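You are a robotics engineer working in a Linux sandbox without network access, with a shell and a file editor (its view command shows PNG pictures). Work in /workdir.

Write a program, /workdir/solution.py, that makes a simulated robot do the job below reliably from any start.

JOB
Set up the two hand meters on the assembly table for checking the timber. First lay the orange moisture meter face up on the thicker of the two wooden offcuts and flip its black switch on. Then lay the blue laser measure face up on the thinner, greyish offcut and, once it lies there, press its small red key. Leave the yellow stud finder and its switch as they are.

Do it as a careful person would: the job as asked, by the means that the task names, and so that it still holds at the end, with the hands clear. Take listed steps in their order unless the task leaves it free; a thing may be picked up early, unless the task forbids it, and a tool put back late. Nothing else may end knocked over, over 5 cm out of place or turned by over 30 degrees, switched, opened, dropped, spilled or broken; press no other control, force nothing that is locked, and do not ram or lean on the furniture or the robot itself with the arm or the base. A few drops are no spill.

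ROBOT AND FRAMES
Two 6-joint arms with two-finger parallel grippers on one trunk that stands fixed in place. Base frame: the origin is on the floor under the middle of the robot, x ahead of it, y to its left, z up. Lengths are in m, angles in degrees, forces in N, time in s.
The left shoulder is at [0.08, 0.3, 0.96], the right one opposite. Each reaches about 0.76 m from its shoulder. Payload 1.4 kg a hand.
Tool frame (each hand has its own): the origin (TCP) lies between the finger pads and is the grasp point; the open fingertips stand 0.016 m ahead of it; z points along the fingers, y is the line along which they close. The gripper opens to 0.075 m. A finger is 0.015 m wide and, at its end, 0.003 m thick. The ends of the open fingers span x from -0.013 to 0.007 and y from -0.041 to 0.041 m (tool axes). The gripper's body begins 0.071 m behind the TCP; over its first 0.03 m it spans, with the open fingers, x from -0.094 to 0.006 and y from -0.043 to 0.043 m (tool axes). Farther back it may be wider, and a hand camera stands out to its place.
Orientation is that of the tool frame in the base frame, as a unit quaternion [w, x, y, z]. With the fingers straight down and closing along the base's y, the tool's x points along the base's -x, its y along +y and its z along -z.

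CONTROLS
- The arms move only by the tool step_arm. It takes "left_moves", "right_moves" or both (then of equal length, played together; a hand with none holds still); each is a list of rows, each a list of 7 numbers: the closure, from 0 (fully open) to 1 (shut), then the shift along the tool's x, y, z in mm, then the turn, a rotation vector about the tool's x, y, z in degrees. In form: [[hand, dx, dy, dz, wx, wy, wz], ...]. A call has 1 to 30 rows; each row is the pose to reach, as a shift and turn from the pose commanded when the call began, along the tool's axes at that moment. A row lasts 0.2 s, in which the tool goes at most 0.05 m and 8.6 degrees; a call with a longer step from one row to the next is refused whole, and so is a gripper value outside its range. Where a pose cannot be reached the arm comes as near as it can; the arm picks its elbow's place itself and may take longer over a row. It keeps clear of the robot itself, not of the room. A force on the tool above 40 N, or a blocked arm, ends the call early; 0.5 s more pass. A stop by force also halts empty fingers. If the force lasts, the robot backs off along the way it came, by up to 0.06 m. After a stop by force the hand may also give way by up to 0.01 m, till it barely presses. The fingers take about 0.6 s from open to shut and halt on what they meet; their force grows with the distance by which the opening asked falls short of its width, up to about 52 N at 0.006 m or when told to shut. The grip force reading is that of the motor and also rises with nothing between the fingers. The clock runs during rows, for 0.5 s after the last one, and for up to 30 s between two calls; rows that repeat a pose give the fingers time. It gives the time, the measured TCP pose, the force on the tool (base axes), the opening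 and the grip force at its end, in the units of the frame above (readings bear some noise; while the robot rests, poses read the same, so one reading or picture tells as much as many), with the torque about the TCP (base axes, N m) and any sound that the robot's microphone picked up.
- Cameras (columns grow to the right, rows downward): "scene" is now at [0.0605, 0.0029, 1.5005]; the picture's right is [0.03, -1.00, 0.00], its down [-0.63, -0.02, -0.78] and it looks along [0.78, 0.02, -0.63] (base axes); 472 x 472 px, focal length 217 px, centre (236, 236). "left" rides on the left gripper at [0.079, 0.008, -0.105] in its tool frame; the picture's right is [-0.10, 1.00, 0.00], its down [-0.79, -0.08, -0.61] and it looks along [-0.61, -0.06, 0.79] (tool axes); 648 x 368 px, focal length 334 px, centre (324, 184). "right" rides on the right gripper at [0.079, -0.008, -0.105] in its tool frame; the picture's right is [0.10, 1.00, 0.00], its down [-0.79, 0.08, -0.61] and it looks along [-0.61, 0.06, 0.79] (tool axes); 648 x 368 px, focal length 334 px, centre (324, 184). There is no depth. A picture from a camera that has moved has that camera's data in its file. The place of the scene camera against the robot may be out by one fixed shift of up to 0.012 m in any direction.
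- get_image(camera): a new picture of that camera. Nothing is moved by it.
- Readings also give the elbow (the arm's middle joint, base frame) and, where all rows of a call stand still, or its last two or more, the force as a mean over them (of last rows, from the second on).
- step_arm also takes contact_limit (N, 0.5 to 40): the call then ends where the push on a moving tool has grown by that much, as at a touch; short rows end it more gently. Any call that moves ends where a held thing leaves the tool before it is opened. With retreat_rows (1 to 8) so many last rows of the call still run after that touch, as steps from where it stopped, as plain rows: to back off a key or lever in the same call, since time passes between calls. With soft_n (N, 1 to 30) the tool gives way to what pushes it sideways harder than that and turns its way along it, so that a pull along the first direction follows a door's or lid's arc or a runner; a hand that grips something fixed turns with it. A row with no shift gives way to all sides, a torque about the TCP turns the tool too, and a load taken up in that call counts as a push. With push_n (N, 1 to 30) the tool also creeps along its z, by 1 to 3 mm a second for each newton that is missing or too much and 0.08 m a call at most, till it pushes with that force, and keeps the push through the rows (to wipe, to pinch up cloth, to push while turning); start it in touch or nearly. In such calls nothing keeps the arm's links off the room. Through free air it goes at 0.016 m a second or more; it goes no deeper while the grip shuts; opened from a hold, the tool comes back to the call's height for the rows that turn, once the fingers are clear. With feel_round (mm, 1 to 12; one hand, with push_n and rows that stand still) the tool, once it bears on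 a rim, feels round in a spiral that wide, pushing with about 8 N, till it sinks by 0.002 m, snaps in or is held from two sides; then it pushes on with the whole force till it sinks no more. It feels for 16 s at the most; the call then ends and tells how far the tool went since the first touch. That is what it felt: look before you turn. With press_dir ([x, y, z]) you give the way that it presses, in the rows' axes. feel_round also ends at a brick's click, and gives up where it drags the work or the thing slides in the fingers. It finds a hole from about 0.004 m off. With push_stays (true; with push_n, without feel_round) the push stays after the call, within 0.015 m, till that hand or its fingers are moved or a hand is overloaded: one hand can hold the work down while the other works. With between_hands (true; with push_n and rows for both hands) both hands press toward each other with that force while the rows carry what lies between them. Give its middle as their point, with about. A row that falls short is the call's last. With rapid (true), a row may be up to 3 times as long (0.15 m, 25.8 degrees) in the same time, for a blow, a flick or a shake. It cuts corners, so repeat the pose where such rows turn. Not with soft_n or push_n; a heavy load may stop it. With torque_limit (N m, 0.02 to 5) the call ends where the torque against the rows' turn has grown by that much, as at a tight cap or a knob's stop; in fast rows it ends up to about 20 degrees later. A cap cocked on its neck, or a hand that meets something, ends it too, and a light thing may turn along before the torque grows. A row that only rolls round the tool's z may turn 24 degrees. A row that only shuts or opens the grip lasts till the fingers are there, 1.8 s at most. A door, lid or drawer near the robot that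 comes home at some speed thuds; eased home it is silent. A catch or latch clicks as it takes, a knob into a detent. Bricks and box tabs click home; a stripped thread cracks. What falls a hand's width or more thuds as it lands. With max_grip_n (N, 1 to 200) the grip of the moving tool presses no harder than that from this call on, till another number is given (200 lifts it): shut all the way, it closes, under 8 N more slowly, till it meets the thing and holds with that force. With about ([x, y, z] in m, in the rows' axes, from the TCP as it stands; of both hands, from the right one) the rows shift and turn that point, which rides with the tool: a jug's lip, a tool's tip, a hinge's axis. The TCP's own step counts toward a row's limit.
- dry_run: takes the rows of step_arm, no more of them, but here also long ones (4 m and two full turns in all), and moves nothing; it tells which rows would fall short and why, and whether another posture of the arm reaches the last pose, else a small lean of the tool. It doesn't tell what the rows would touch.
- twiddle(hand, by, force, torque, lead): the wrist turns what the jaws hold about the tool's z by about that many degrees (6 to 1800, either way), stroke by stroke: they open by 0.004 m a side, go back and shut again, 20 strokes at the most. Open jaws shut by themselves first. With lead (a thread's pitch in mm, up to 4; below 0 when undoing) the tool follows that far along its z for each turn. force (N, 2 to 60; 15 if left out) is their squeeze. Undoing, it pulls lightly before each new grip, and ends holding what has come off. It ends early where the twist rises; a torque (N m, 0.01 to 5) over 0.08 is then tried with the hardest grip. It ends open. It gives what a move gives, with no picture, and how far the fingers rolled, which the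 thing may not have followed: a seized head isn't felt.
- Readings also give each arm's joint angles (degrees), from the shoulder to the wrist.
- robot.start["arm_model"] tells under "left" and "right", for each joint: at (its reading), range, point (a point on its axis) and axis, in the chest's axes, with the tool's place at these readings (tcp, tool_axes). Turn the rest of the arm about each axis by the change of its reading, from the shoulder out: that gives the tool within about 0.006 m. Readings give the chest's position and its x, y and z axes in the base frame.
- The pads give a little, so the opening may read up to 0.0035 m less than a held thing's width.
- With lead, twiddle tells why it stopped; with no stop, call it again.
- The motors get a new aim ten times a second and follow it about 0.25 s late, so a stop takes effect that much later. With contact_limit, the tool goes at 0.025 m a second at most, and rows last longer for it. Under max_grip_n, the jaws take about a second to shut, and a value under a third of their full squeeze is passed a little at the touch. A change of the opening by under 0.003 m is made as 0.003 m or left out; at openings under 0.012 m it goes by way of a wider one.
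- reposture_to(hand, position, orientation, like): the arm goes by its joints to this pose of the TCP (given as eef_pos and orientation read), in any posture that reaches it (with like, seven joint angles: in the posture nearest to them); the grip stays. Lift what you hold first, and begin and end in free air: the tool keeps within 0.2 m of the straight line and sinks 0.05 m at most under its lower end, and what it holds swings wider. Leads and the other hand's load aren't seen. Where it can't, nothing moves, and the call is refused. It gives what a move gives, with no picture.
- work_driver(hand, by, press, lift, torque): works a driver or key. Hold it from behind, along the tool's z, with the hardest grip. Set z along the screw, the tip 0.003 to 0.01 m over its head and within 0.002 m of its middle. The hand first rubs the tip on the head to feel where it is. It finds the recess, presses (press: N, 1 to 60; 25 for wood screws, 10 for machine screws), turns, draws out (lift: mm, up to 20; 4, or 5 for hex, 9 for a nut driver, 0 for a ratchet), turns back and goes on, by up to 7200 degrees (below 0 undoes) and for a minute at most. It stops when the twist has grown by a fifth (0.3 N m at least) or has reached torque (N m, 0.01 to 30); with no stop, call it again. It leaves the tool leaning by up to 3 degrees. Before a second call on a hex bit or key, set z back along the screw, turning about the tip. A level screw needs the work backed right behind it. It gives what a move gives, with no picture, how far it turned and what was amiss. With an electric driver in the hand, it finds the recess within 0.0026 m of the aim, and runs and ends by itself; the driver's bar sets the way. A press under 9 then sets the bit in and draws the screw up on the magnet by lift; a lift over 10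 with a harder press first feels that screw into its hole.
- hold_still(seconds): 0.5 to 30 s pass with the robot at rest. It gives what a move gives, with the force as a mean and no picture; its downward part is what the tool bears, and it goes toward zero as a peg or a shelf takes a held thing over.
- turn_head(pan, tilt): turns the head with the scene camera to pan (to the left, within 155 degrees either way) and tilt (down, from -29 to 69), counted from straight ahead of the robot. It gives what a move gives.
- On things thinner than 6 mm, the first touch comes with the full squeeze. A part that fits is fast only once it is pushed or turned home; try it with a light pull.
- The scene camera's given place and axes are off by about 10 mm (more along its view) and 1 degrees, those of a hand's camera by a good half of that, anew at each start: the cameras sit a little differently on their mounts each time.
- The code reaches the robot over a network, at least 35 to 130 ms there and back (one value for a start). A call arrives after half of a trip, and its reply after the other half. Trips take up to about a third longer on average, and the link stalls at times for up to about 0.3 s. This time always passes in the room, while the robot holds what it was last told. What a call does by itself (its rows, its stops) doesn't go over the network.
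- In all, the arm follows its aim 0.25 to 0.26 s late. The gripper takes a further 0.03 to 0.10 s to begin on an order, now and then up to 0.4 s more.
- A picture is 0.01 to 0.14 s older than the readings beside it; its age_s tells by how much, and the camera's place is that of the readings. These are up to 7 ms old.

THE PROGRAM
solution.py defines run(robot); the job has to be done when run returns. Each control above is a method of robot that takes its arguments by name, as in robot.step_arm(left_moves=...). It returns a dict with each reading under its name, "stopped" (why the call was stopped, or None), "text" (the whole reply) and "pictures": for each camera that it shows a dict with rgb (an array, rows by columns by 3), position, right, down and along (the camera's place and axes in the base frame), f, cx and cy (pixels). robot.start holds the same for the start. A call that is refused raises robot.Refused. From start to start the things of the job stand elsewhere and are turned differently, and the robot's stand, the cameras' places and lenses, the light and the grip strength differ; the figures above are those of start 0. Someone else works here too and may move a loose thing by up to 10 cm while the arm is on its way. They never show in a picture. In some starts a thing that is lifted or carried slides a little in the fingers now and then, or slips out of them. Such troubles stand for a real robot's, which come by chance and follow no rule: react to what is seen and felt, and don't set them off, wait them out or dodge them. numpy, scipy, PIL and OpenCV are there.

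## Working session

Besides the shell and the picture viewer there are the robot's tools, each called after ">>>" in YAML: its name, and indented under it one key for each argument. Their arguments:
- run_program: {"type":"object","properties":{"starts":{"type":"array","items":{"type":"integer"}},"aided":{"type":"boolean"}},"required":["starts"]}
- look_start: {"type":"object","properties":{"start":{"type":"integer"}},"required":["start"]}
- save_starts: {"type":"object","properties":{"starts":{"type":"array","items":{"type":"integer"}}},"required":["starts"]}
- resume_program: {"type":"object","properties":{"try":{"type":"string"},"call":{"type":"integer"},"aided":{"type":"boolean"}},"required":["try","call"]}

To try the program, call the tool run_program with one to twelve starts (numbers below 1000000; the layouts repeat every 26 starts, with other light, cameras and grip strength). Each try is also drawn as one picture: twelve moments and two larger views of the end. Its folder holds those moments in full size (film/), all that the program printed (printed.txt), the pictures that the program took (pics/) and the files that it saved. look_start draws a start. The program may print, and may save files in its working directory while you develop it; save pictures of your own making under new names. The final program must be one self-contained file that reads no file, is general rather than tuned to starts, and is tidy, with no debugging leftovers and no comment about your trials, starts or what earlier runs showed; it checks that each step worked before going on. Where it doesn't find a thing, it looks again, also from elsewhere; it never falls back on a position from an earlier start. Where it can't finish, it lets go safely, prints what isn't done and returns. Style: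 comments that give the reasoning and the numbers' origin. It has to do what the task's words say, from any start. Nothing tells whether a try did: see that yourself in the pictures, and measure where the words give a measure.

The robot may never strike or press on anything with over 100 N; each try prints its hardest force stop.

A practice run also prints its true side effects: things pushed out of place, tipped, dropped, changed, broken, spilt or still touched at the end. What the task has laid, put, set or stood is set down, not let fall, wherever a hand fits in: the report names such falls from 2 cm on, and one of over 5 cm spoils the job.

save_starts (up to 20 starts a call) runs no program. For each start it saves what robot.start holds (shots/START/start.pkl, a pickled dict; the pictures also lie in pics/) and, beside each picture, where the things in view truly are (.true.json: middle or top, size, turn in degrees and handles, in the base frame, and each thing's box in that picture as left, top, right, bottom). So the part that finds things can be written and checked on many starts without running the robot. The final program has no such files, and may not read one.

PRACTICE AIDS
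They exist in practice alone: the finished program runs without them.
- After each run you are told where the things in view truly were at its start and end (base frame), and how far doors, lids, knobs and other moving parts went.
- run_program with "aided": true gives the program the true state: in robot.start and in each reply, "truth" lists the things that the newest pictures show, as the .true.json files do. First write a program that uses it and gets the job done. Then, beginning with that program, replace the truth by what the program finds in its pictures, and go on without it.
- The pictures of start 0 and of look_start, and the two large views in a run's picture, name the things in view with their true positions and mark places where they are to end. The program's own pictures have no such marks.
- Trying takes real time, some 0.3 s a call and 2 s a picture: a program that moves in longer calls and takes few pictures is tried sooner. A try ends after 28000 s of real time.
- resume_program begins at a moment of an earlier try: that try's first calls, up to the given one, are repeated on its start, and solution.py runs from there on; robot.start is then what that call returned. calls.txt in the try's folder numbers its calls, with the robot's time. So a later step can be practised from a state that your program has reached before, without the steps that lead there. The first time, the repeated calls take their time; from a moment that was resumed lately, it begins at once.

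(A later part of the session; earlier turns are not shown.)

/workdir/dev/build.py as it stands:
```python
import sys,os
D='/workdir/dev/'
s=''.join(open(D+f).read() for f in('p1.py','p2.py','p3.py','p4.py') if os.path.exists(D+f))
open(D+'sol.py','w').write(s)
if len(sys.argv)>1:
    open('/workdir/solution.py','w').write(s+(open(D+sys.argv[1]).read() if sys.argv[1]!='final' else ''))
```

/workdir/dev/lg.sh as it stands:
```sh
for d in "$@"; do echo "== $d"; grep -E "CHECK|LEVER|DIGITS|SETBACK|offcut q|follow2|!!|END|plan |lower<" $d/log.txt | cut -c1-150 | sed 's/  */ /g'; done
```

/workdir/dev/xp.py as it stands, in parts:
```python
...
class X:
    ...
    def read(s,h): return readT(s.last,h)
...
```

```bash
cd /workdir/dev && sed -n 1,330p p1.py
```

```text
from collections import namedtuple
from functools import partial

import cv2
import numpy as np
from scipy.optimize import least_squares
from scipy.spatial.transform import Rotation
from scipy.special import expit

UP = np.array([0.0, 0.0, 1.0])
TABLE_Z = 0.900
WORK_MIDDLE, WORK_SPREAD = np.array([0.62, 0.05]), np.array([0.25, 0.5])


def frame(rot=None, pos=(0, 0, 0)):
    out = np.eye(4)
    if rot is not None:
        out[:3, :3] = rot
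    out[:3, 3] = pos
    return out


def turn(axis, degrees):
    return Rotation.from_euler(axis, degrees, degrees=True).as_matrix()


def nudge(six):
    """Frame of a shift (m) and a rotation vector (rad)."""
    return frame(Rotation.from_rotvec(six[3:]).as_matrix(), six[:3])


def apply(pose, points):
    return np.asarray(points) @ pose[:3, :3].T + pose[:3, 3]


def flat(x, y, z, yaw):
    return frame(turn("z", yaw), (x, y, z))


def about(point, rot):
    return frame(rot, point - rot @ point)


def yaw_of(pose):
    return np.degrees(np.arctan2(pose[1, 0], pose[0, 0]))


def roll_of(pose):
    return np.degrees(np.arctan2(pose[2, 1], pose[2, 2]))


def wrap(degrees, period=360.0):
    return (degrees + period / 2) % period - period / 2


inv = np.linalg.inv


def lattice(xs, ys, zs):
    return np.stack(np.meshgrid(xs, ys, zs), -1).reshape(-1, 3)


def shifted(poses, shift):
    poses = np.array(poses)
    poses[..., :3, 3] += shift
    return poses


def backed(poses, distance):
    return poses @ frame(pos=(0, 0, -distance))


def rounded_box(size, radius, centre):
    steps = np.linspace(0, np.pi / 2, 5)
    octant = np.array([[np.cos(e) * np.cos(a), np.cos(e) * np.sin(a), np.sin(e)] for e in steps for a in steps])
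    corner = np.array(size) / 2 - radius + radius * np.unique(octant.round(6), axis=0)
    return np.vstack([corner * (i, j, k) for i in (-1, 1) for j in (-1, 1) for k in (-1, 1)]) + centre


LEVER_PIVOT = np.array([-0.020, 0.0, 0.028])
LEVER_SIZE = np.array([0.0068, 0.0136, 0.026])
LEVER_THROW = 25.0
KEY_TOP = np.array([-0.012, 0.0, 0.036])
KEY_RADIUS = 0.009


def lever_points(lean):
    return rounded_box(LEVER_SIZE, 0.002, UP * LEVER_SIZE[2] / 2) @ turn("y", lean).T + LEVER_PIVOT


def key_points():
    a = np.linspace(0, 2 * np.pi, 24, endpoint=False)
    ring = KEY_RADIUS * np.c_[np.cos(a), np.sin(a), 0 * a]
    return np.vstack([KEY_TOP + 0.88 * ring, KEY_TOP + ring - 0.0012 * UP, KEY_TOP + ring - 0.007 * UP])


class Meter:
    def __init__(self, colour, size, display, panel):
        self.colour, self.size = colour, np.array(size)
        half, edge = self.size / 2, 0.007
        self.middle = UP * half[2]
        self.hull = rounded_box(size, edge, UP * half[2])
        self.display = None if display is None else np.array(
            [[x, y, size[2] + 0.0003] for x in display[:2] for y in (-display[2], display[2])])
        self.panels = [np.array([[x, side * (half[1] + 0.0004), z] for x in panel[:2] for z in panel[2:]])
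                       for side in (-1, 1)]
        self.knob = {"orange": np.vstack([lever_points(-LEVER_THROW), lever_points(LEVER_THROW)]),
                     "blue": key_points(), "yellow": rounded_box((0.06, 0.016, 0.05), 0.0, UP * 0.03)}[colour]
        points, areas = [], []
        for axis in range(3):
            u, v = [k for k in range(3) if k != axis]
            counts = np.ceil(self.size / 0.004).astype(int)
            grid = np.meshgrid(*[((np.arange(counts[k]) + 0.5) / counts[k] - 0.5) * size[k] for k in (u, v)])
            for side in (-1, 1):
                face = np.full((grid[0].size, 3), side * half[axis])
                face[:, u], face[:, v] = grid[0].ravel(), grid[1].ravel()
                points.append(face)
                areas.append(np.full(len(face), size[u] * size[v] / len(face)))
        points = np.vstack(points)
        core = np.clip(points, edge - half, half - edge)
        reach = np.linalg.norm(points - core, axis=1, keepdims=True)
        self.normals = (points - core) / reach
        self.points = core + edge * self.normals + UP * half[2]
        self.areas = np.concatenate(areas) * (edge / reach[:, 0]) ** 2
        x, y, z = self.points.T
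        top = self.normals[:, 2] > 0.9
        self.kinds = np.zeros(len(x), int)
        self.kinds[(abs(self.normals[:, 1]) > 0.9) & (x > panel[0]) & (x < panel[1]) & (z > panel[2]) & (z < panel[3])] = 1
        if display is not None:
            self.kinds[top & (x > display[0]) & (x < display[1]) & (abs(y) < display[2])] = 2
        if colour == "blue":
            self.kinds[top & (np.hypot(x - KEY_TOP[0], y) < KEY_RADIUS)] = 3
        else:
            self.kinds[top & (abs(x - LEVER_PIVOT[0]) < 0.008) & (abs(y) < 0.006)] = 1

    def rolled(self, roll):
        """Pose of the meter when it rests over the origin, rolled about its length by so many degrees."""
        pose = frame(turn("x", roll)) @ frame(pos=-self.middle)
        return shifted(pose, -apply(pose, self.hull)[:, 2].min() * UP)


METERS = {
    "moisture meter": Meter("orange", (0.120, 0.048, 0.028), (0.0188, 0.0412, 0.0182), (-0.0487, -0.0052, 0.0062, 0.0223)),
    "laser measure": Meter("blue", (0.115, 0.050, 0.028), (0.0131, 0.0434, 0.0191), (-0.0463, -0.005, 0.0063, 0.0225)),
    "stud finder": Meter("yellow", (0.140, 0.060, 0.030), None, (-0.057, -0.007, 0.006, 0.023)),
}


def camera_frame(picture):
    axes = np.c_[picture["right"], picture["down"], picture["along"]]
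    return frame(Rotation.from_matrix(axes).as_matrix(), picture["position"])


class View:
    def __init__(self, picture, pose):
        self.pose = pose
        self.rgb = picture["rgb"].astype(np.float32)
        self.f = picture["f"]
        self.centre = np.array([picture["cx"], picture["cy"]]) - 0.5
        self.logs = np.log(cv2.GaussianBlur(self.rgb, (0, 0), 0.6) + 12)
        self.free = np.zeros(self.rgb.shape[:2], np.float32)
        self.free[3:-3, 3:-3] = 1

    def classify(self):
        spots = np.stack(np.meshgrid(np.arange(0.48, 0.8, 0.005), np.arange(-0.4, 0.45, 0.005), TABLE_Z), -1)
        pixels = self.project(spots.reshape(-1, 3))
        seen = sample(self.logs, pixels)[sample(self.free, pixels) > 0.99]
        tint = -np.diff(seen, axis=1)
        woody = (np.abs(tint - (0.10, 0.18)) < (0.11, 0.16)).all(1)
        if woody.sum() > 60:
            self.wood = np.median(seen[woody], axis=0)
        else:
            self.wood = np.median(self.logs) + np.array([0.10, 0.0, -0.18])
        self.tone = self.logs - self.wood.astype(np.float32)
        red, green, blue = np.moveaxis(self.tone, 2, 0)
        warm, yellow = red - green, green - blue
        is_red = expit((warm - 0.12) / 0.03) * expit((0.5 * warm - 0.24 - yellow) / 0.03)
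        is_blue = expit((-warm - 0.3 * yellow - 0.27) / 0.02)
        glow = warm - 0.4 * np.minimum(yellow, 0.3) + 0.25 * np.clip(red, -0.3, 0.12)
        is_orange = expit((glow - 0.085) / 0.012) * expit((yellow + 0.15 - 0.5 * warm) / 0.03)
        self.maps = {
            "orange": is_orange,
            "blue": is_blue,
            "yellow": expit((yellow - 1.2 * warm - 0.13) / 0.02) * expit((0.15 - warm) / 0.02) * expit(yellow / 0.03),
            "red": is_red,
            "dark": expit((-green - 0.3) / 0.08) * expit(-yellow / 0.03) * (1 - is_blue) * (1 - is_red),
        }

    def pixels(self, in_camera):
        return in_camera[..., :2] / np.maximum(in_camera[..., 2:], 0.01) * self.f + self.centre

    def project(self, points):
        return self.pixels(apply(inv(self.pose), points))

    def on_level(self, pixel, z):
        ray = self.pose[:3, :3] @ np.r_[(pixel - self.centre) / self.f, 1.0]
        return self.pose[:3, 3] + ray * (z - self.pose[2, 3]) / min(ray[2], -1e-3)

    def along_ray(self, point, z):
        """Shift that takes the point to height z along its line of sight."""
        ray = point - self.pose[:3, 3]
        return ray * (z - point[2]) / ray[2]

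    def cover(self, points, margin):
        local = apply(inv(self.pose), points)
        local = local[local[:, 2] > 0.012]
        if len(local) > 2:
            hull = cv2.convexHull(self.pixels(local).clip(-4000, 4000).astype(np.int32))
            cv2.fillConvexPoly(self.free, hull, 0)
            cv2.polylines(self.free, [hull], True, 0, 2 * margin + 1)


def sample(image, pixels):
    pixels = pixels.astype(np.float32)
    shape = pixels.shape[:-1]
    pixels = pixels.reshape(-1, shape[-1], 2)
    values = cv2.remap(image, pixels, None, cv2.INTER_LINEAR, borderMode=cv2.BORDER_CONSTANT)
    return values.reshape(shape + image.shape[2:])


def slopes_of(image):
    return np.dstack([cv2.Sobel(image, -1, 1, 0), cv2.Sobel(image, -1, 0, 1)]) / 8


def flat_poses(states):
    poses = np.tile(np.eye(4), (len(states), 1, 1))
    c, s = np.cos(np.radians(states[:, 3])), np.sin(np.radians(states[:, 3]))
    poses[:, 0, 0], poses[:, 0, 1], poses[:, 1, 0], poses[:, 1, 1] = c, -s, s, c
    poses[:, :3, 3] = states[:, :3]
    return poses


def climb(score, start, spread, rounds=8, count=70):
    """Cross-entropy search for the state with the highest score."""
    rng = np.random.default_rng(0)
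    best, shape = np.array(start, float), np.diag(spread)
    for _ in range(rounds):
        states = best + rng.standard_normal((count, len(best))) @ shape
        states[0] = best
        scores = score(states)
        elite = states[np.argsort(-scores)[:count // 7]]
        spread_now = (elite - best).T @ (elite - best) / len(elite)
        shape = np.linalg.cholesky(0.7 * spread_now + 0.15 * shape.T @ shape + 1e-14 * np.eye(len(best))).T
        best = elite[0]
    return best, scores.max()


def meter_layers(view, meter):
    body, dark, red = view.maps[meter.colour], view.maps["dark"], view.maps["red"]
    other = (1 - body) * (1 - dark) * (1 - red)
    key = red if meter.colour == "blue" else 0 * red
    layers = [body - other - (red - key), dark - other - 0.3 * body, 0.4 * other - 0.8 * body - dark, 2 * red - other]
    return [(layer * view.free).astype(np.float32) for layer in layers]


def meter_score(view, meter, layers, poses):
    local = inv(view.pose) @ poses
    eye = -np.einsum("kji,kj->ki", local[:, :3, :3], local[:, :3, 3])
    facing = eye @ meter.normals.T - (meter.points * meter.normals).sum(1)
    total = 0.0
    for kind, layer in enumerate(layers):
        chosen = (meter.kinds == kind) & (facing.max(0) > 0)
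        if chosen.any():
            points = meter.points[chosen] @ local[:, :3, :3].transpose(0, 2, 1) + local[:, None, :3, 3]
            area = meter.areas[chosen] * facing[:, chosen].clip(0) * view.f ** 2 / points[..., 2].clip(0.02) ** 3
            total = total + (area * sample(layer, view.pixels(points))).sum(1)
    return total + np.zeros(len(poses))


def outline(view, local, points, step=5.0):
    inside = apply(local, points)
    keep = inside[:, 2] > 0.012
    if keep.sum() < 3:
        return np.zeros((0, 3)), np.zeros((0, 2))
    points, inside = points[keep], inside[keep]
    pixels = view.pixels(inside)
    a = cv2.convexHull(pixels.astype(np.float32), returnPoints=False)[:, 0]
    b = np.roll(a, -1)
    lengths = np.linalg.norm(pixels[b] - pixels[a], axis=1) + 1e-9
    run = np.r_[0, np.cumsum(lengths)]
    count = int(np.clip(run[-1] / step, 12, 200))
    along = (np.arange(count) + 0.5) / count * run[-1]
    k = np.searchsorted(run, along) - 1
    a, b, t = a[k], b[k], (along - run[k]) / lengths[k]
    t = t * inside[a, 2] / (t * inside[a, 2] + (1 - t) * inside[b, 2])
    way = (pixels[b] - pixels[a]) / lengths[k, None]
    return points[a] + (points[b] - points[a]) * t[:, None], np.c_[way[:, 1], -way[:, 0]]


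def find_edges(view, inner, pixels, normals, reach):
    steps = np.arange(-reach - 4, reach + 4.01, 0.5)
    line = pixels[:, None] + normals[:, None] * steps[None, :, None]
    across = np.c_[-normals[:, 1], normals[:, 0]][:, None]
    inside, colour = (sum(sample(image, line + k * across) for k in (-1.5, 0, 1.5)) / 3 for image in (inner, view.rgb))
    drop = sum(np.roll(inside, k, 1) - np.roll(inside, -k, 1) for k in (3, 4, 5, 6)) / 4
    slope = np.linalg.norm(np.roll(colour, 1, 1) - np.roll(colour, -1, 1), axis=2)
    rows = np.arange(len(pixels))
    best = (drop.clip(0) * slope)[:, 8:-8].argmax(1) + 8
    near = np.stack([slope[rows, best + k] for k in range(-2, 3)], 1)
    near = (near - 0.5 * near.max(1, keepdims=True)).clip(0) + 1e-6
    found = pixels + normals * (steps[best] + 0.5 * near @ np.arange(-2, 3) / near.sum(1))[:, None]
    seen = sample(view.free, np.stack([found, pixels])).min(0) > 0.99
    return found, seen & (drop[rows, best] > 0.4), seen


def refine_meter(view, meter, pose, height_sd, lean_sd):
    """Fit all six freedoms to the edges of body, display, panels and key, searching ever nearer to the outline.

    Returns the pose, the share of the visible outline that agrees with it, and the share that is visible.
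    """
    body, dark, red = view.maps[meter.colour], view.maps["dark"], view.maps["red"]
    to_camera, height, upright = inv(view.pose), apply(pose, meter.middle)[2], pose[2, :3]
    for reach in (16, 12, 8, 5, 3, 3):
        local = to_camera @ pose
        eye = inv(local)[:3, 3]
        parts = [(meter.hull, body)]
        if eye[2] - meter.size[2] > 0.12 * np.linalg.norm(eye):
            parts.append((meter.display, (1 - body) * (1 - dark) * (1 - red)))
        parts += [(panel, dark) for panel in meter.panels
                  if eye[1] * np.sign(panel[0, 1]) - meter.size[1] / 2 > 0.2 * np.linalg.norm(eye)]
        if meter.colour == "blue" and eye[2] > meter.size[2]:
            parts.append((key_points(), red))
        pieces = []
        for index, (points, inner) in enumerate(parts):
            points, normals = outline(view, local, points)
            if len(points):
                found, good, seen = find_edges(view, inner, view.pixels(apply(local, points)), normals,
                                               reach if index == 0 else min(reach, 8))
                pieces.append((points, normals, found, good, seen))
        if not pieces:
```

```bash
cd /workdir/dev && sed -n 331,600p p1.py
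```

```text
            return pose, 0.0, 0.0
        points, normals, found, good, seen = (np.concatenate(column) for column in zip(*pieces))

        def misses(six):
            return ((view.pixels(apply(local @ nudge(six), points)) - found) * normals).sum(1)

        def cost(six):
            miss = misses(six)[good] / max(reach / 4, 0.8)
            moved = pose @ nudge(six)
            return np.r_[0.5 * np.sign(miss) * np.sqrt(np.log1p(miss ** 2)),
                         (apply(moved, meter.middle)[2] - height) / height_sd,
                         moved[:2, :3] @ upright / np.radians(lean_sd), six[:3] / 0.03, six[3:] / 0.3]

        six = least_squares(cost, np.zeros(6), x_scale=[0.001] * 3 + [0.01] * 3, method="lm", max_nfev=150).x
        pose = pose @ nudge(six)
    agree = good & (np.abs(misses(six)) < 1.5)
    return pose, agree.sum() / max(seen.sum(), 1), seen.mean()


def find_meter(view, meter, height, height_sd, near, spread, attitude=np.eye(4)):
    """Pose of the meter, resting in this attitude at about this height within `spread` of `near`, or None."""
    layers = meter_layers(view, meter)
    mask = cv2.morphologyEx(((view.maps[meter.colour] > 0.5) & (view.free > 0)).astype(np.uint8),
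                            cv2.MORPH_CLOSE, np.ones((3, 3), np.uint8))
    _, _, stats, middles = cv2.connectedComponentsWithStats(mask)
    seeds = []
    for area, middle in zip(stats[1:, 4], middles[1:]):
        spot = view.on_level(middle, height + 0.6 * meter.size[2])
        span = view.f * meter.size[1] / np.linalg.norm(spot - view.pose[:3, 3])
        if area > 0.25 * span ** 2 and (np.abs(spot[:2] - near[:2]) < spread).all():
            seeds.append((area, spot))
    seeds = sorted(seeds, key=lambda seed: -seed[0])[:3]
    if not seeds:
        return None

    def score(states):
        return meter_score(view, meter, layers, flat_poses(states) @ attitude) / seeds[0][0] \
            - 0.01 * ((states[:, 2] - height) / height_sd) ** 2

    shifts = (-0.024, -0.012, 0, 0.012, 0.024)
    tries = []
    for yaw in range(0, 360, 20):
        states = np.array([[spot[0] + dx, spot[1] + dy, height, yaw]
                           for _, spot in seeds for dx in shifts for dy in shifts])
        scores = score(states)
        tries.append((scores.max(), states[scores.argmax()]))
    tries.sort(key=lambda entry: -entry[0])
    starts = [tries[0][1], next(s for _, s in tries if abs(wrap(s[3] - tries[0][1][3], 180)) > 30)]
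    state, _ = max((climb(score, start + [0, 0, 0, half], [0.008, 0.008, height_sd / 2, 8], rounds=10)
                    for start in starts for half in (0, 180)), key=lambda entry: entry[1])
    return flat(*state) @ attitude


def survey_meter(view, meter, expected):
    """The meter as seen whole from a hand, in whatever way it lies; None if it is not clearly seen."""
    layers, height = meter_layers(view, meter), expected[2, 3]

    def fit(start, lean_sd):
        pose, agreement, seen = refine_meter(view, meter, start, 0.012, lean_sd)
        return meter_score(view, meter, layers, pose[None])[0], agreement * (seen > 0.3), pose

    starts = [expected, find_meter(view, meter, height, 0.012, expected[:3, 3], 0.13)]
    fits = [max((fit(start, 3) for start in starts if start is not None), key=lambda entry: entry[0])]
    if fits[0][1] < 0.7:
        starts = [find_meter(view, meter, height, 0.012, expected[:3, 3], 0.13, meter.rolled(roll))
                  for roll in (-90, -60, -30, 30, 60, 90, 180)]
        fits += [fit(start, 12) for start in starts + [fits[0][2]] if start is not None]
    _, agreement, pose = max(fits, key=lambda entry: entry[0] * (0.5 + entry[1]))
    return pose if agreement > 0.45 else None


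def track_meter(view, meter, expected):
    """The meter as seen from close by; None if it is not about where it was.

    From this low, glare can whiten its whole face, so a fair fit at the old place is enough unless a
    clearly better one is found elsewhere.
    """
    pose, agreement, seen = refine_meter(view, meter, expected, 0.012, 3)
    if agreement < 0.7:
        rival = find_meter(view, meter, expected[2, 3], 0.012, expected[:3, 3], 0.13) if expected[2, 2] > 0.99 else None
        if rival is not None:
            rival, rival_agreement, _ = refine_meter(view, meter, rival, 0.012, 3)
            if rival_agreement > agreement + 0.2:
                pose, agreement = rival, rival_agreement
    return pose if agreement > 0.36 and seen > 0.3 and abs(wrap(yaw_of(pose) - yaw_of(expected))) < 15 else None


def lever_lean(view, pose):
    """Lean of the moisture meter's lever whose outline best follows the picture's dark-to-light edges.

    Only a view from 20 degrees or more off the meter's axis tells it; end-on the outline hardly changes.
    """
    slopes, local = slopes_of(view.logs.mean(2)), inv(view.pose) @ pose
    shifts = lattice(*[np.arange(-3, 3.1, 0.5)] * 2, [0])[:, None, :2]
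    leans, scores = np.arange(-LEVER_THROW, LEVER_THROW + 1), []
    for lean in leans:
        points, normals = outline(view, local, lever_points(lean), 1.5)
        rise = (sample(slopes, view.pixels(apply(local, points)) + shifts) * normals).sum(2)
        scores.append((np.tanh(rise / 0.2).mean(1) - 0.004 * (shifts[:, 0] ** 2).sum(1)).max())
    return leans[np.argmax(scores)]


def digit_contrast(view, meter, pose):
    """How much darker than their surroundings the thin marks on the display are (log brightness)."""
    low, high = meter.display[0] + 0.003, meter.display[-1] - 0.003
    grid = np.stack(np.meshgrid(np.arange(low[0], high[0], 0.0005), np.arange(low[1], high[1], 0.0005), meter.size[2]), -1)
    shade = sample(view.logs.mean(2), view.project(apply(pose, grid[:, :, 0])))
    return np.percentile(cv2.morphologyEx(shade, cv2.MORPH_BLACKHAT, np.ones((9, 9), np.uint8)), 90)


OPEN_GAP = 0.075
FINGER_RIMS = [np.array(rim) / 1000 for rim in (
    [(-20.5, 0, -6.5), (-12.4, 0, 3.6), (-3, 0, 13), (5, 0, 13.3), (7, 2.5, 14), (7, 5.2, 0), (7, 7.5, -13),
     (7, 9.8, -19.5), (7, 12.5, -25)],)]
FINGER_HULL = np.array([(7, 0, 14), (7, 3, 14), (-3, 0, 14), (-3, 3, 14), (-21, 0, -6), (-70, 0, -66), (7, 0, -70),
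                        (7, 13, -25), (7, 32, -52), (7, 32, -70)]) / 1000
FINGERTIP = np.array([0.007, 0.0, 0.014])
PALM = np.array([(x, y, z) for x in (-0.094, 0.008) for y in (-0.07, 0.07) for z in (-0.066, -0.09)])


def finger(points, side, gap):
    return (points + (0, gap / 2, 0)) * (1, side, 1)


def fit_mount(view, nominal):
    """Camera pose in the tool frame from the open fingers' outline."""
    slopes = slopes_of(cv2.GaussianBlur(view.logs.mean(2), (0, 0), 1.0))
    points, normals = [], []
    for side in (-1, 1):
        rim = finger(FINGER_RIMS[0], side, OPEN_GAP)
        pixels = view.pixels(apply(inv(nominal), rim))
        for a, b, pa, pb in zip(rim, rim[1:], pixels, pixels[1:]):
            normal = np.array([pb[1] - pa[1], pa[0] - pb[0]]) / np.linalg.norm(pb - pa)
            normal *= np.sign(normal @ (pa - pixels.mean(0)))
            points += [a + (b - a) * t for t in (0.1, 0.3, 0.5, 0.7, 0.9)]
            normals += [normal] * 5
    points, normals = apply(inv(nominal), points), np.array(normals)

    def score(states):
        turned = points + np.cross(states[:, None, 3:], points)
        rise = (sample(slopes, view.pixels(turned + states[:, None, :3])) * normals).sum(2)
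        return np.tanh(rise / 0.15).mean(1) - 0.002 * ((states / ([0.004, 0.004, 0.008] + [0.008] * 3)) ** 2).sum(1)

    across, depth = np.arange(-0.016, 0.0161, 0.0008), np.arange(-0.026, 0.0261, 0.002)
    grid = np.stack(np.meshgrid(across, across, depth, 0, 0, 0), -1).reshape(-1, 6)
    start = grid[np.concatenate([score(chunk) for chunk in np.array_split(grid, 8)]).argmax()]
    state, _ = climb(score, start, [0.0004, 0.0004, 0.001, 0.002, 0.002, 0.004], rounds=12, count=140)
    return nominal @ inv(nudge(state))


OFFCUT_HALF = np.array([0.110, 0.0445])


class Offcut:
    def __init__(self, height, tone):
        self.height, self.tone = height, np.array(tone)
        self.hull = rounded_box((*2 * OFFCUT_HALF, height), 0.0, UP * height / 2)


OFFCUTS = {"thick offcut": Offcut(0.038, (0.10, -0.01, -0.02)), "thin offcut": Offcut(0.020, (0.21, -0.04, -0.12))}
TO_TONE = np.array([[1 / 3, 1, 0], [1 / 3, -1, 1], [1 / 3, 0, -1]], np.float32)
RIM = np.array([(x, side, 0, side) for x in np.linspace(-0.88, 0.88, 9) for side in (-1, 1)]
               + [(side, y, side, 0) for y in np.linspace(-0.75, 0.75, 5) for side in (-1, 1)])


def offcut_score(view, offcut, states, inset):
    rim, outward = RIM[:, :2] * OFFCUT_HALF, RIM[:, 2:]
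    points = np.vstack([rim - inset * outward, rim + inset * outward, 0.6 * rim[::3]])
    points = np.c_[points, np.full(len(points), offcut.height)]
    local = inv(view.pose) @ flat_poses(states)
    pixels = view.pixels(points @ local[:, :3, :3].transpose(0, 2, 1) + local[:, None, :3, 3])
    tone, seen = sample(view.tone, pixels) @ TO_TONE, sample(view.free, pixels) > 0.99
    n = len(rim)
    inner = np.r_[:n, 2 * n:len(points)]
    weight = seen[:, inner] * np.exp(-0.5 * (((tone[:, inner] - offcut.tone) / (0.15, 0.03, 0.04)) ** 2).sum(2)) + 1e-9
    own = (tone[:, inner] * weight[..., None]).sum(1) / weight.sum(1, keepdims=True)
    apart = (((tone - own[:, None]) / (0.07, 0.025, 0.03)) ** 2).sum(2)
    unlike = apart / (1 + apart)
    both = seen[:, :n] & seen[:, n:2 * n]
    edge = (both * (unlike[:, n:2 * n] - unlike[:, :n])).sum(1) / np.maximum(both.sum(1), 0.4 * n)
    patchy = (seen[:, inner] * unlike[:, inner]).sum(1) / np.maximum(seen[:, inner].sum(1), 1)
    off_tone = (((own - offcut.tone) / (0.12, 0.03, 0.035)) ** 2).sum(1)
    return edge - 0.4 * patchy - 0.5 * off_tone / (3 + off_tone)


def find_offcut(view, offcut):
    """Pose of the offcut anywhere in the work area, and how well it fits."""
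    spots = lattice(*[np.arange(c - s, c + s, 0.009) for c, s in zip(WORK_MIDDLE, WORK_SPREAD - 0.05)], [TABLE_Z])
    tries = []
    for yaw in range(0, 180, 6):
        states = np.c_[spots, np.full(len(spots), yaw)]
        scores = offcut_score(view, offcut, states, 0.010)
        tries += [(scores[k], states[k]) for k in np.argsort(-scores)[:2]]
    tries.sort(key=lambda entry: -entry[0])

    def score(states):
        return offcut_score(view, offcut, states, 0.005) - 0.02 * ((states[:, 2] - TABLE_Z) / 0.008) ** 2

    state, quality = max((climb(score, start, [0.005, 0.005, 0.004, 2.5]) for _, start in tries[:5]),
                         key=lambda entry: entry[1])
    return shifted(flat(*state), view.along_ray(state[:3], TABLE_Z)), quality


CELL = 0.003


def portrait(view, offcut, pose, border=3):
    """Fine detail of the picture, resampled on the plane of the offcut's top, and where it is valid."""
    xs, ys = (CELL * np.arange(-n, n + 1) for n in np.round(OFFCUT_HALF / CELL) + border)
    pixels = view.project(apply(pose, np.stack(np.meshgrid(xs, ys, offcut.height), -1)[:, :, 0]))
    seen = (sample(view.free, pixels) > 0.99).astype(np.float32)
    tone = sample(view.tone, pixels) @ TO_TONE / np.float32([0.06, 0.03, 0.03]) * seen[..., None]
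    around = cv2.GaussianBlur(tone, (0, 0), 3) / (cv2.GaussianBlur(seen, (0, 0), 3)[..., None] + 1e-4)
    return np.tanh(tone - around) * seen[..., None], seen


def follow_offcut(views, offcut, pose, detail, known):
    """Where the offcut's portrait matches best, up to 0.12 m from this pose, and how well (correlation)."""
    reach, options = 40, []
    for yaw in (0, -5, 5, -10, 10, -16, 16):
        turned, common, own, found = pose @ flat(0, 0, 0, yaw), 0, 0, 0
        for view in views:
            area, seen = portrait(view, offcut, turned, 3 + reach)
            common += cv2.matchTemplate(area, detail, cv2.TM_CCORR)
            own += cv2.matchTemplate(seen, (detail ** 2).sum(2), cv2.TM_CCORR)
            found += cv2.matchTemplate((area ** 2).sum(2), known, cv2.TM_CCORR)
        match = common / (np.sqrt((own * found).clip(0)) + 0.1 * (detail ** 2).sum() + 1e-6)
        row, column = np.unravel_index(match.argmax(), match.shape)
        moved = turned @ frame(pos=(CELL * (column - reach), CELL * (row - reach), 0))
        options.append((match.max() - 0.003 * abs(yaw), moved, match.max()))
        if yaw == 0:
            options.append((match[reach, reach] + 0.12, pose, match[reach, reach]))
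    return max(options, key=lambda option: option[0])[1:]


def rim_strength(view, offcut, states):
    """For each pose of the offcut: how clearly the weaker of its two long edges shows."""
    local = inv(view.pose) @ flat_poses(states)
    weakest = np.inf
    for side in (-1, 1):
        edge = np.linspace((-1, side, 1), (1, side, 1), 56) * (*OFFCUT_HALF, offcut.height)
        points = edge @ local[:, :3, :3].transpose(0, 2, 1) + local[:, None, :3, 3]
        pixels = view.pixels(points)
        way = np.gradient(pixels, axis=1)
        length = np.linalg.norm(way, axis=2, keepdims=True) + 1e-9
        across = 2.5 * way[..., ::-1] * (1, -1) / length
        seen = np.minimum(sample(view.free, pixels + across), sample(view.free, pixels - across)) > 0.99
        weight = length * (seen & (points[..., 2] > 0.02))[..., None]
        step = (sample(view.tone, pixels + across) - sample(view.tone, pixels - across)) @ TO_TONE / (0.05, 0.02, 0.02)
        step /= np.sqrt(1 + (step ** 2).sum(2, keepdims=True))
        weakest = np.minimum(weakest, np.linalg.norm((weight * step).sum(1), axis=1) / (weight.sum((1, 2)) + 25))
    return weakest


def check_offcut(view, offcut, pose):
    offsets = lattice(np.arange(-0.024, 0.0241, 0.0012), np.arange(-0.006, 0.0061, 0.002), np.arange(-6, 6.1))
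    states = np.c_[pose[:3, 3] + offsets[:, :1] * pose[:3, 1] + offsets[:, 1:2] * UP, yaw_of(pose) + offsets[:, 2]]
    strengths = rim_strength(view, offcut, states)
    return offsets[strengths.argmax(), 0] * pose[:3, 1], strengths.max()


def find_detector(view, near):
    """Pose of the white smoke detector if it lies within 0.25 m of this point, else None."""
    brightness, warm, yellow = np.moveaxis(view.tone @ TO_TONE, 2, 0)
    white = (expit((-warm - yellow - 0.17) / 0.03) * expit((brightness + 0.1) / 0.05) * view.free).astype(np.float32)
    disc = lattice(*[np.linspace(-0.06, 0.06, 9)] * 2, [0.03])
    disc = disc[np.hypot(disc[:, 0], disc[:, 1]) < 0.062]
    spots = lattice(np.arange(-0.15, 0.151, 0.01), np.arange(-0.25, 0.251, 0.01), [0]) + (near[0], near[1], TABLE_Z)
    shares = sample(white, view.project(spots[:, None] + disc)).mean(1)
    return frame(pos=spots[shares.argmax()]) if shares.max() > 0.5 else None
```

```bash
cd /workdir/dev && python3 build.py dbg.py && python3 -c "import ast;ast.parse(open('/workdir/solution.py').read())"; ls /workdir/runs | tail -5
```

```text
021_start208
021_start209
021_start210
021_start211
021_start212
```

>>> run_program:
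  starts: [204,212,211]

```text
start 204: the program ran to its end; ended at 184 s after 87 calls; force stops 0; side effects: none; picture: runs/022_start204/film.png
truly, at the start (base frame, m): moisture meter middle [0.594, 0.028, 0.914], turned -55.0 degrees; stud offcut middle [0.58, -0.101, 0.919], turned 0.0 degrees; laser measure middle [0.507, 0.132, 0.914], turned -80.0 degrees; floor plank offcut middle [0.691, 0.293, 0.91], turned -143.0 degrees; stud finder middle [0.729, 0.063, 0.915], turned -179.0 degrees; smoke detector test button middle [0.578, -0.251, 0.94], slid to -0.0 (shut 0.0, open 0.004); smoke detector middle [0.61, -0.251, 0.918], turned -90.0 degrees; smoke detector battery cover middle [0.634, -0.251, 0.939], turned to -0.0 degrees (shut 0.0, open 110.0); wire nut middle [0.537, -0.325, 0.687], turned -104.0 degrees; dry cell middle [0.557, -0.166, 0.681], turned -89.0 degrees; batteries drawer middle [0.654, -0.2, 0.7], slid to 0.0 (shut 0.0, open 0.34); dry cell middle [0.558, -0.093, 0.681], turned -87.0 degrees; dust cloth middle [0.624, 0.549, 0.902], its own corners [[0.494, 0.666, 0.901], [0.505, 0.427, 0.902], [0.747, 0.437, 0.901], [0.735, 0.672, 0.901]], 100% lying open; dry cell middle [0.558, -0.023, 0.681], turned -86.0 degrees; work gloves middle [0.723, -0.601, 0.913], turned -2.0 degrees
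truly, at the end (base frame, m): moisture meter middle [0.597, -0.099, 0.952], turned -84.0 degrees; stud offcut middle [0.58, -0.101, 0.919], turned 0.0 degrees; moisture meter switch middle [0.575, -0.101, 0.977], turned to 49.4 degrees (shut 0.0, open 50.0); laser measure middle [0.653, 0.273, 0.934], turned -59.0 degrees; floor plank offcut middle [0.691, 0.293, 0.91], turned -143.0 degrees; laser measure m button middle [0.643, 0.267, 0.952], slid to -0.0 (shut 0.0, open 0.004); stud finder middle [0.729, 0.063, 0.915], turned -179.0 degrees; nine volt battery middle [0.571, -0.481, 0.908], turned -70.0 degrees; smoke detector test button middle [0.578, -0.251, 0.94], slid to -0.0 (shut 0.0, open 0.004); dust cloth middle [0.624, 0.549, 0.902], its own corners [[0.494, 0.666, 0.901], [0.505, 0.427, 0.902], [0.747, 0.437, 0.901], [0.735, 0.672, 0.901]], 100% lying open; smoke detector middle [0.61, -0.251, 0.918], turned -90.0 degrees; smoke detector battery cover middle [0.634, -0.251, 0.939], turned to -0.0 degrees (shut 0.0, open 110.0)
truly, parts that move: smoke detector test button slides from 0 (shut) to 4 (open) mm: -0 at the start, -0 to -0 on the way, -0 at the end; smoke detector battery cover turns from 0 (shut) to 110 (open) degrees: -0 at the start, -0 to -0 on the way, -0 at the end; batteries drawer slides from 0 (shut) to 340 (open) mm: 0 at the start, 0 to 0 on the way, 0 at the end; moisture meter switch turns from 0 (shut) to 50 (open) degrees: -0 at the start, -0 to 50 on the way, 49.4 at the end; laser measure m button slides from 0 (shut) to 4 (open) mm: -0 at the start, -0 to 4 on the way, -0 at the end; stud finder switch turns from 0 (shut) to 50 (open) degrees: -0 at the start, -0 to -0 on the way, -0 at the end; bulb test board switch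 turns from 0 (shut) to 50 (open) degrees: -0 at the start, -0 to -0 on the way, -0 at the end; tag printer print button slides from 0 (shut) to 4 (open) mm: -0 at the start, -0 to -0 on the way, -0 at the end

start 212: the program ran to its end; ended at 178 s after 83 calls; force stops 0; side effects: none; picture: runs/022_start212/film.png
truly, at the start (base frame, m): moisture meter middle [0.539, -0.04, 0.914], turned 171.0 degrees; stud offcut middle [0.53, -0.17, 0.919], turned 0.0 degrees; laser measure middle [0.501, 0.118, 0.914], turned -107.0 degrees; floor plank offcut middle [0.602, 0.255, 0.91], turned 7.0 degrees; stud finder middle [0.682, -0.025, 0.915], turned -152.0 degrees; smoke detector middle [0.56, -0.32, 0.918], turned -90.0 degrees; smoke detector battery cover middle [0.584, -0.32, 0.939], turned to -0.0 degrees (shut 0.0, open 110.0); nine volt battery middle [0.571, -0.481, 0.908], turned -70.0 degrees; dry cell middle [0.557, -0.166, 0.681], turned -89.0 degrees; dry cell middle [0.558, -0.093, 0.681], turned -87.0 degrees; batteries drawer middle [0.654, -0.2, 0.7], slid to 0.0 (shut 0.0, open 0.34); dust cloth middle [0.624, 0.549, 0.902], its own corners [[0.494, 0.666, 0.901], [0.505, 0.427, 0.902], [0.747, 0.437, 0.901], [0.735, 0.672, 0.901]], 100% lying open; dry cell middle [0.558, -0.023, 0.681], turned -86.0 degrees; work gloves middle [0.723, -0.601, 0.913], turned -2.0 degrees
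truly, at the end (base frame, m): moisture meter middle [0.529, -0.179, 0.952], turned 92.0 degrees; stud offcut middle [0.53, -0.17, 0.919], turned 0.0 degrees; moisture meter switch middle [0.551, -0.178, 0.977], turned to 50.0 degrees (shut 0.0, open 50.0); laser measure middle [0.598, 0.255, 0.934], turned -83.0 degrees; floor plank offcut middle [0.602, 0.255, 0.91], turned 7.0 degrees; laser measure m button middle [0.586, 0.254, 0.952], slid to -0.0 (shut 0.0, open 0.004); stud finder middle [0.682, -0.025, 0.915], turned -152.0 degrees; smoke detector test button middle [0.528, -0.32, 0.94], slid to -0.0 (shut 0.0, open 0.004); nine volt battery middle [0.571, -0.481, 0.908], turned -70.0 degrees; smoke detector middle [0.56, -0.32, 0.918], turned -90.0 degrees; smoke detector battery cover middle [0.584, -0.32, 0.939], turned to -0.0 degrees (shut 0.0, open 110.0); dust cloth middle [0.624, 0.549, 0.902], its own corners [[0.494, 0.666, 0.901], [0.505, 0.427, 0.902], [0.747, 0.437, 0.901], [0.735, 0.672, 0.901]], 100% lying open
truly, parts that move: smoke detector battery cover turns from 0 (shut) to 110 (open) degrees: -0 at the start, -0 to -0 on the way, -0 at the end; batteries drawer slides from 0 (shut) to 340 (open) mm: 0 at the start, 0 to 0 on the way, 0 at the end; smoke detector test button slides from 0 (shut) to 4 (open) mm: -0 at the start, -0 to -0 on the way, -0 at the end; moisture meter switch turns from 0 (shut) to 50 (open) degrees: -0 at the start, -0 to 50 on the way, 50 at the end; laser measure m button slides from 0 (shut) to 4 (open) mm: -0 at the start, -0 to 4 on the way, -0 at the end; stud finder switch turns from 0 (shut) to 50 (open) degrees: -0 at the start, -0 to -0 on the way, -0 at the end; bulb test board switch turns from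 0 (shut) to 50 (open) degrees: -0 at the start, -0 to -0 on the way, -0 at the end; tag printer print button slides from 0 (shut) to 4 (open) mm: -0 at the start, -0 to -0 on the way, -0 at the end

start 211: the program ran to its end; ended at 178 s after 85 calls; force stops 0; side effects: none; picture: runs/022_start211/film.png
truly, at the start (base frame, m): moisture meter middle [0.498, -0.005, 0.914], turned 89.0 degrees; stud offcut middle [0.548, -0.118, 0.919], turned 178.0 degrees; moisture meter switch middle [0.53, -0.005, 0.939], turned to -0.0 degrees (shut 0.0, open 50.0); laser measure middle [0.541, 0.144, 0.914], turned -25.0 degrees; floor plank offcut middle [0.602, 0.287, 0.91], turned -167.0 degrees; stud finder middle [0.684, 0.113, 0.915], turned -147.0 degrees; smoke detector test button middle [0.536, -0.27, 0.94], slid to -0.0 (shut 0.0, open 0.004); smoke detector middle [0.568, -0.27, 0.918], turned -90.0 degrees; smoke detector battery cover middle [0.592, -0.27, 0.939], turned to -0.0 degrees (shut 0.0, open 110.0); dry cell middle [0.557, -0.116, 0.681], turned -89.0 degrees; batteries drawer middle [0.654, -0.15, 0.7], slid to 0.0 (shut 0.0, open 0.34); dry cell middle [0.558, -0.043, 0.681], turned -87.0 degrees; dust cloth middle [0.624, 0.599, 0.902], its own corners [[0.494, 0.716, 0.901], [0.505, 0.477, 0.902], [0.747, 0.487, 0.901], [0.735, 0.722, 0.901]], 100% lying open; dry cell middle [0.558, 0.027, 0.681], turned -86.0 degrees; work gloves middle [0.723, -0.551, 0.913], turned -2.0 degrees
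truly, at the end (base frame, m): moisture meter middle [0.539, -0.116, 0.952], turned 89.0 degrees; stud offcut middle [0.548, -0.118, 0.919], turned 178.0 degrees; laser measure middle [0.607, 0.29, 0.934], turned -72.0 degrees; floor plank offcut middle [0.602, 0.287, 0.91], turned -167.0 degrees; laser measure m button middle [0.595, 0.286, 0.952], slid to -0.0 (shut 0.0, open 0.004); stud finder middle [0.684, 0.113, 0.915], turned -147.0 degrees; nine volt battery middle [0.571, -0.431, 0.908], turned -70.0 degrees; smoke detector test button middle [0.536, -0.27, 0.94], slid to -0.0 (shut 0.0, open 0.004); smoke detector middle [0.568, -0.27, 0.918], turned -90.0 degrees; smoke detector battery cover middle [0.592, -0.27, 0.939], turned to -0.0 degrees (shut 0.0, open 110.0); dust cloth middle [0.624, 0.599, 0.902], its own corners [[0.494, 0.716, 0.901], [0.505, 0.477, 0.902], [0.747, 0.487, 0.901], [0.735, 0.722, 0.901]], 100% lying open
truly, parts that move: moisture meter switch turns from 0 (shut) to 50 (open) degrees: -0 at the start, -0 to 50 on the way, 50 at the end; smoke detector test button slides from 0 (shut) to 4 (open) mm: -0 at the start, -0 to -0 on the way, -0 at the end; smoke detector battery cover turns from 0 (shut) to 110 (open) degrees: -0 at the start, -0 to -0 on the way, -0 at the end; batteries drawer slides from 0 (shut) to 340 (open) mm: 0 at the start, 0 to 0 on the way, 0 at the end; stud finder switch turns from 0 (shut) to 50 (open) degrees: -0 at the start, -0 to -0 on the way, -0 at the end; bulb test board switch turns from 0 (shut) to 50 (open) degrees: -0 at the start, -0 to -0 on the way, -0 at the end; laser measure m button slides from 0 (shut) to 4 (open) mm: -0 at the start, -0 to 4 on the way, -0 at the end; tag printer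 print button slides from 0 (shut) to 4 (open) mm: -0 at the start, -0 to -0 on the way, -0 at the end
```

```bash
cd /workdir && sh dev/lg.sh runs/022_*; cat runs/022_*/printed.txt | head -20
```

```text
== runs/022_start204
 offcut q 0.55 (0.663 0.288 0.900 y39 up 0)
 offcut q 0.50 (0.574 -0.093 0.900 y1 up 0)
 plan cost 3.6 right grip [-10. 0. 19.] tilt 40 lean 0 skew 9 open 75 goal (0.574 -0.093 0.938 y1 up 0)
 plan cost 3.3 right grip [-10. 0. 19.] tilt 40 lean 0 skew 9 open 75 goal (0.584 -0.090 0.938 y1 up 0)
 CHECK #17 q 0.73 [ 0.1 -6. ] (0.584 -0.091 0.900 y1 up 0) 
 #19 r lower<f n4 lift -1.5 miss [3.9 2.2 6.4] D 0.451 gap 48.4
 LEVER -25.0 None None
 LEVER 25.0 None None
 plan cost 3.9 left grip [ 0. 0. 19.] tilt 46 lean 0 skew 0 open 75 goal (0.657 0.263 0.920 y29 up 0)
 plan cost 4.0 left grip [-10. 0. 19.] tilt 46 lean 0 skew 0 open 75 goal (0.656 0.275 0.920 y29 up 0)
 CHECK #61 q 0.50 [-2.2 2.8] (0.678 0.289 0.900 y39 up 0) 
 #63 l lower<f n4 lift -1.5 miss [ 0.1 -0.7 8.2] D 0.491 gap 49.6
 !! 79 None ['heard: click']
END cpu 60
== runs/022_start211
 offcut q 0.79 (0.601 0.275 0.900 y13 up 0)
 offcut q 0.50 (0.548 -0.126 0.900 y180 up 0)
 plan cost 1.3 right grip [ 0. 0. 19.] tilt -34 lean 0 skew 0 open 75 goal (0.548 -0.126 0.938 y180 up 0)
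 plan cost 1.3 right grip [ 0. 0. 19.] tilt -34 lean 0 skew 0 open 75 goal (0.546 -0.114 0.938 y180 up 0)
 CHECK #17 q 0.75 [-0. -1.2] (0.549 -0.117 0.900 y180 up 0) 
 #19 r lower<f n4 lift -1.5 miss [0.6 0. 7.3] D 0.468 gap 47.5
 LEVER -25.0 None None
 LEVER 25.0 None None
 plan cost 5.7 left grip [ 0. 0. 23.] tilt 34 lean -8 skew 9 open 75 goal (0.603 0.287 0.920 y13 up 0)
 plan cost 6.0 left grip [ 0. 0. 23.] tilt 40 lean -8 skew 9 open 75 goal (0.603 0.276 0.920 y13 up 0)
 CHECK #59 q 0.54 [-2.7 11.7] (0.603 0.277 0.900 y13 up 0) 
 #61 l lower<f n4 lift -1.5 miss [ 3.8 -0.1 8.4] D 0.439 gap 50.8
 !! 77 None ['heard: click']
END cpu 51
== runs/022_start212
 offcut q 0.66 (0.630 0.243 0.900 y7 up 0)
 offcut q 0.61 (0.555 -0.197 0.900 y179 up 0)
 plan cost 6.5 right grip [10. 0. 23.] tilt -34 lean -8 skew 9 open 75 goal (0.555 -0.197 0.938 y179 up 0)
 plan cost 5.4 right grip [10. 0. 23.] tilt -34 lean -8 skew 0 open 75 goal (0.535 -0.187 0.938 y179 up 0)
 CHECK #15 q 0.70 [0.1 4.8] (0.534 -0.185 0.900 y179 up 0) 
 #17 r lower<f n4 lift -1.5 miss [ 3.2 -0.9 7.8] D 0.431 gap 49.3
 LEVER -24.0 None None
 LEVER 25.0 None None
 plan cost 1.9 left grip [ 0. 0. 19.] tilt 34 lean 0 skew 0 open 75 goal (0.609 0.261 0.920 y7 up 0)
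 plan cost 1.9 left grip [ 0. 0. 19.] tilt 34 lean 0 skew 0 open 75 goal (0.605 0.253 0.920 y7 up 0)
 CHECK #57 q 0.80 [-0.4 3.6] (0.604 0.252 0.900 y7 up 0) 
 #59 l lower<f n4 lift -1.5 miss [ 1. -0.7 8. ] D 0.467 gap 49.6
 !! 75 None ['heard: click']
END cpu 52
```

```bash
cd /workdir/dev && cat t23.py; cat rec.py; cat t40.py; nproc
```

```text
from rec import *
import json
class A:
    def __init__(s,h): s.hand=h;s.error=np.eye(4)
    strain=Arm.strain;bearing=Arm.bearing
ARMS=[A(h) for h in HANDS]
def world(s):
    T={}
    for f in glob.glob('/workdir/shots/%d/pics/*.true.json'%s):
        d=json.load(open(f))
        for t in (d if isinstance(d,list) else d.get('things',d.get('truth'))): T[t['name']]=t
    W={}
    for k,n in NM.items():
        P=objT(T[k]);P[2,3]=.9;W[n]=P
    return W
def show(r):
    return 'None' if r is None else '%s%.1f%s'%(r.arm.hand[0],r.cost,'*' if r.goal[2,3]<.91 else '')
def job(s):
    W=world(s);front=min(apply(p,lattice([-1,1],[-1,1],[0])*h)[:,0].min() for p,h in obstacles(W));o=[]
    for n in BASES:
        for sd in(90,-90):
            o.append('s'+show(plan_move({**W,n:W[n]@METERS[n].rolled(sd)},n,front,ARMS,ARMS)))
        for k in range(2):
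            r=plan_move(W,n,front,ARMS,ARMS);o.append(show(r))
            if r is None: break
            W[n]=r.goal
            if r.goal[2,3]>.91: break
        if n==MOISTURE:
            p=plan_switch(W,ARMS);o.append('sw%d'%(len(pinch_range(W,*p)) if p else 0))
        else: o.append('key' if plan_key(W,ARMS) else 'NOKEY')
    return '%d: '%s+' '.join(o)
if __name__=='__main__':
    from multiprocessing import Pool
    t=time.time();print('\n'.join(Pool(4).map(job,range(26))),time.time()-t)
from sol import *
import pickle,glob,sys,time
from tv import objT,draw,sheet
from PIL import Image
np.set_printoptions(precision=3,suppress=True,linewidth=170)
NM={'moisture meter':MOISTURE,'laser measure':LASER,'stud finder':FINDER,'stud offcut':THICK,'floor plank offcut':THIN,'smoke detector':DETECTOR}
def pics(pat):
    for d in sorted(glob.glob('/workdir/runs/'+pat)):
        try: start,R=pickle.load(open(d+'/rec.pkl','rb'))
        except FileNotFoundError: continue
        tr={}
        for n,k,kw,r,st in R:
            if k=='get_image':
                tr=dict(tr);tr.update({NM.get(t['name'],t['name']):t for t in r.get('truth') or []})
                yield dict(run=d.split('/')[-1],n=n,cam=kw['camera'],pic=r['pictures'][kw['camera']],tr=tr,**st)
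def mkview(e):
    if e['cam']=='scene': v=View(e['pic'],shifted(camera_frame(e['pic']),e['shift']))
    else:
        a=e['arm'];M=a['mount']
        if M is None:
            v=View(e['pic'],camera_frame(e['pic']));M=fit_mount(v,inv(a['reading'])@v.pose)
        v=View(e['pic'],a['pose']@M)
        for p in(finger(FINGER_HULL,-1,a['gap']),finger(FINGER_HULL,1,a['gap']),PALM): v.cover(apply(a['pose'],p),3)
    v.classify();return v
def up(im): return np.ascontiguousarray(im[::-1,::-1])
from rec import *
pat=sys.argv[1];ns=[int(x) for x in sys.argv[2:]]
ims=[]
for e in pics(pat):
    if e['n'] in ns:
        im=up(e['pic']['rgb']).copy() if e['cam']!='scene' else cv2.resize(e['pic']['rgb'][150:334,74:398],None,fx=2,fy=2,interpolation=cv2.INTER_CUBIC)
        cv2.putText(im,'%s %d'%(e['run'][-3:],e['n']),(5,20),0,.7,(255,0,0),2)
        ims.append(cv2.resize(im,None,fx=.66,fy=.66,interpolation=cv2.INTER_AREA))
sheet(ims,min(3,len(ims)))
2
```

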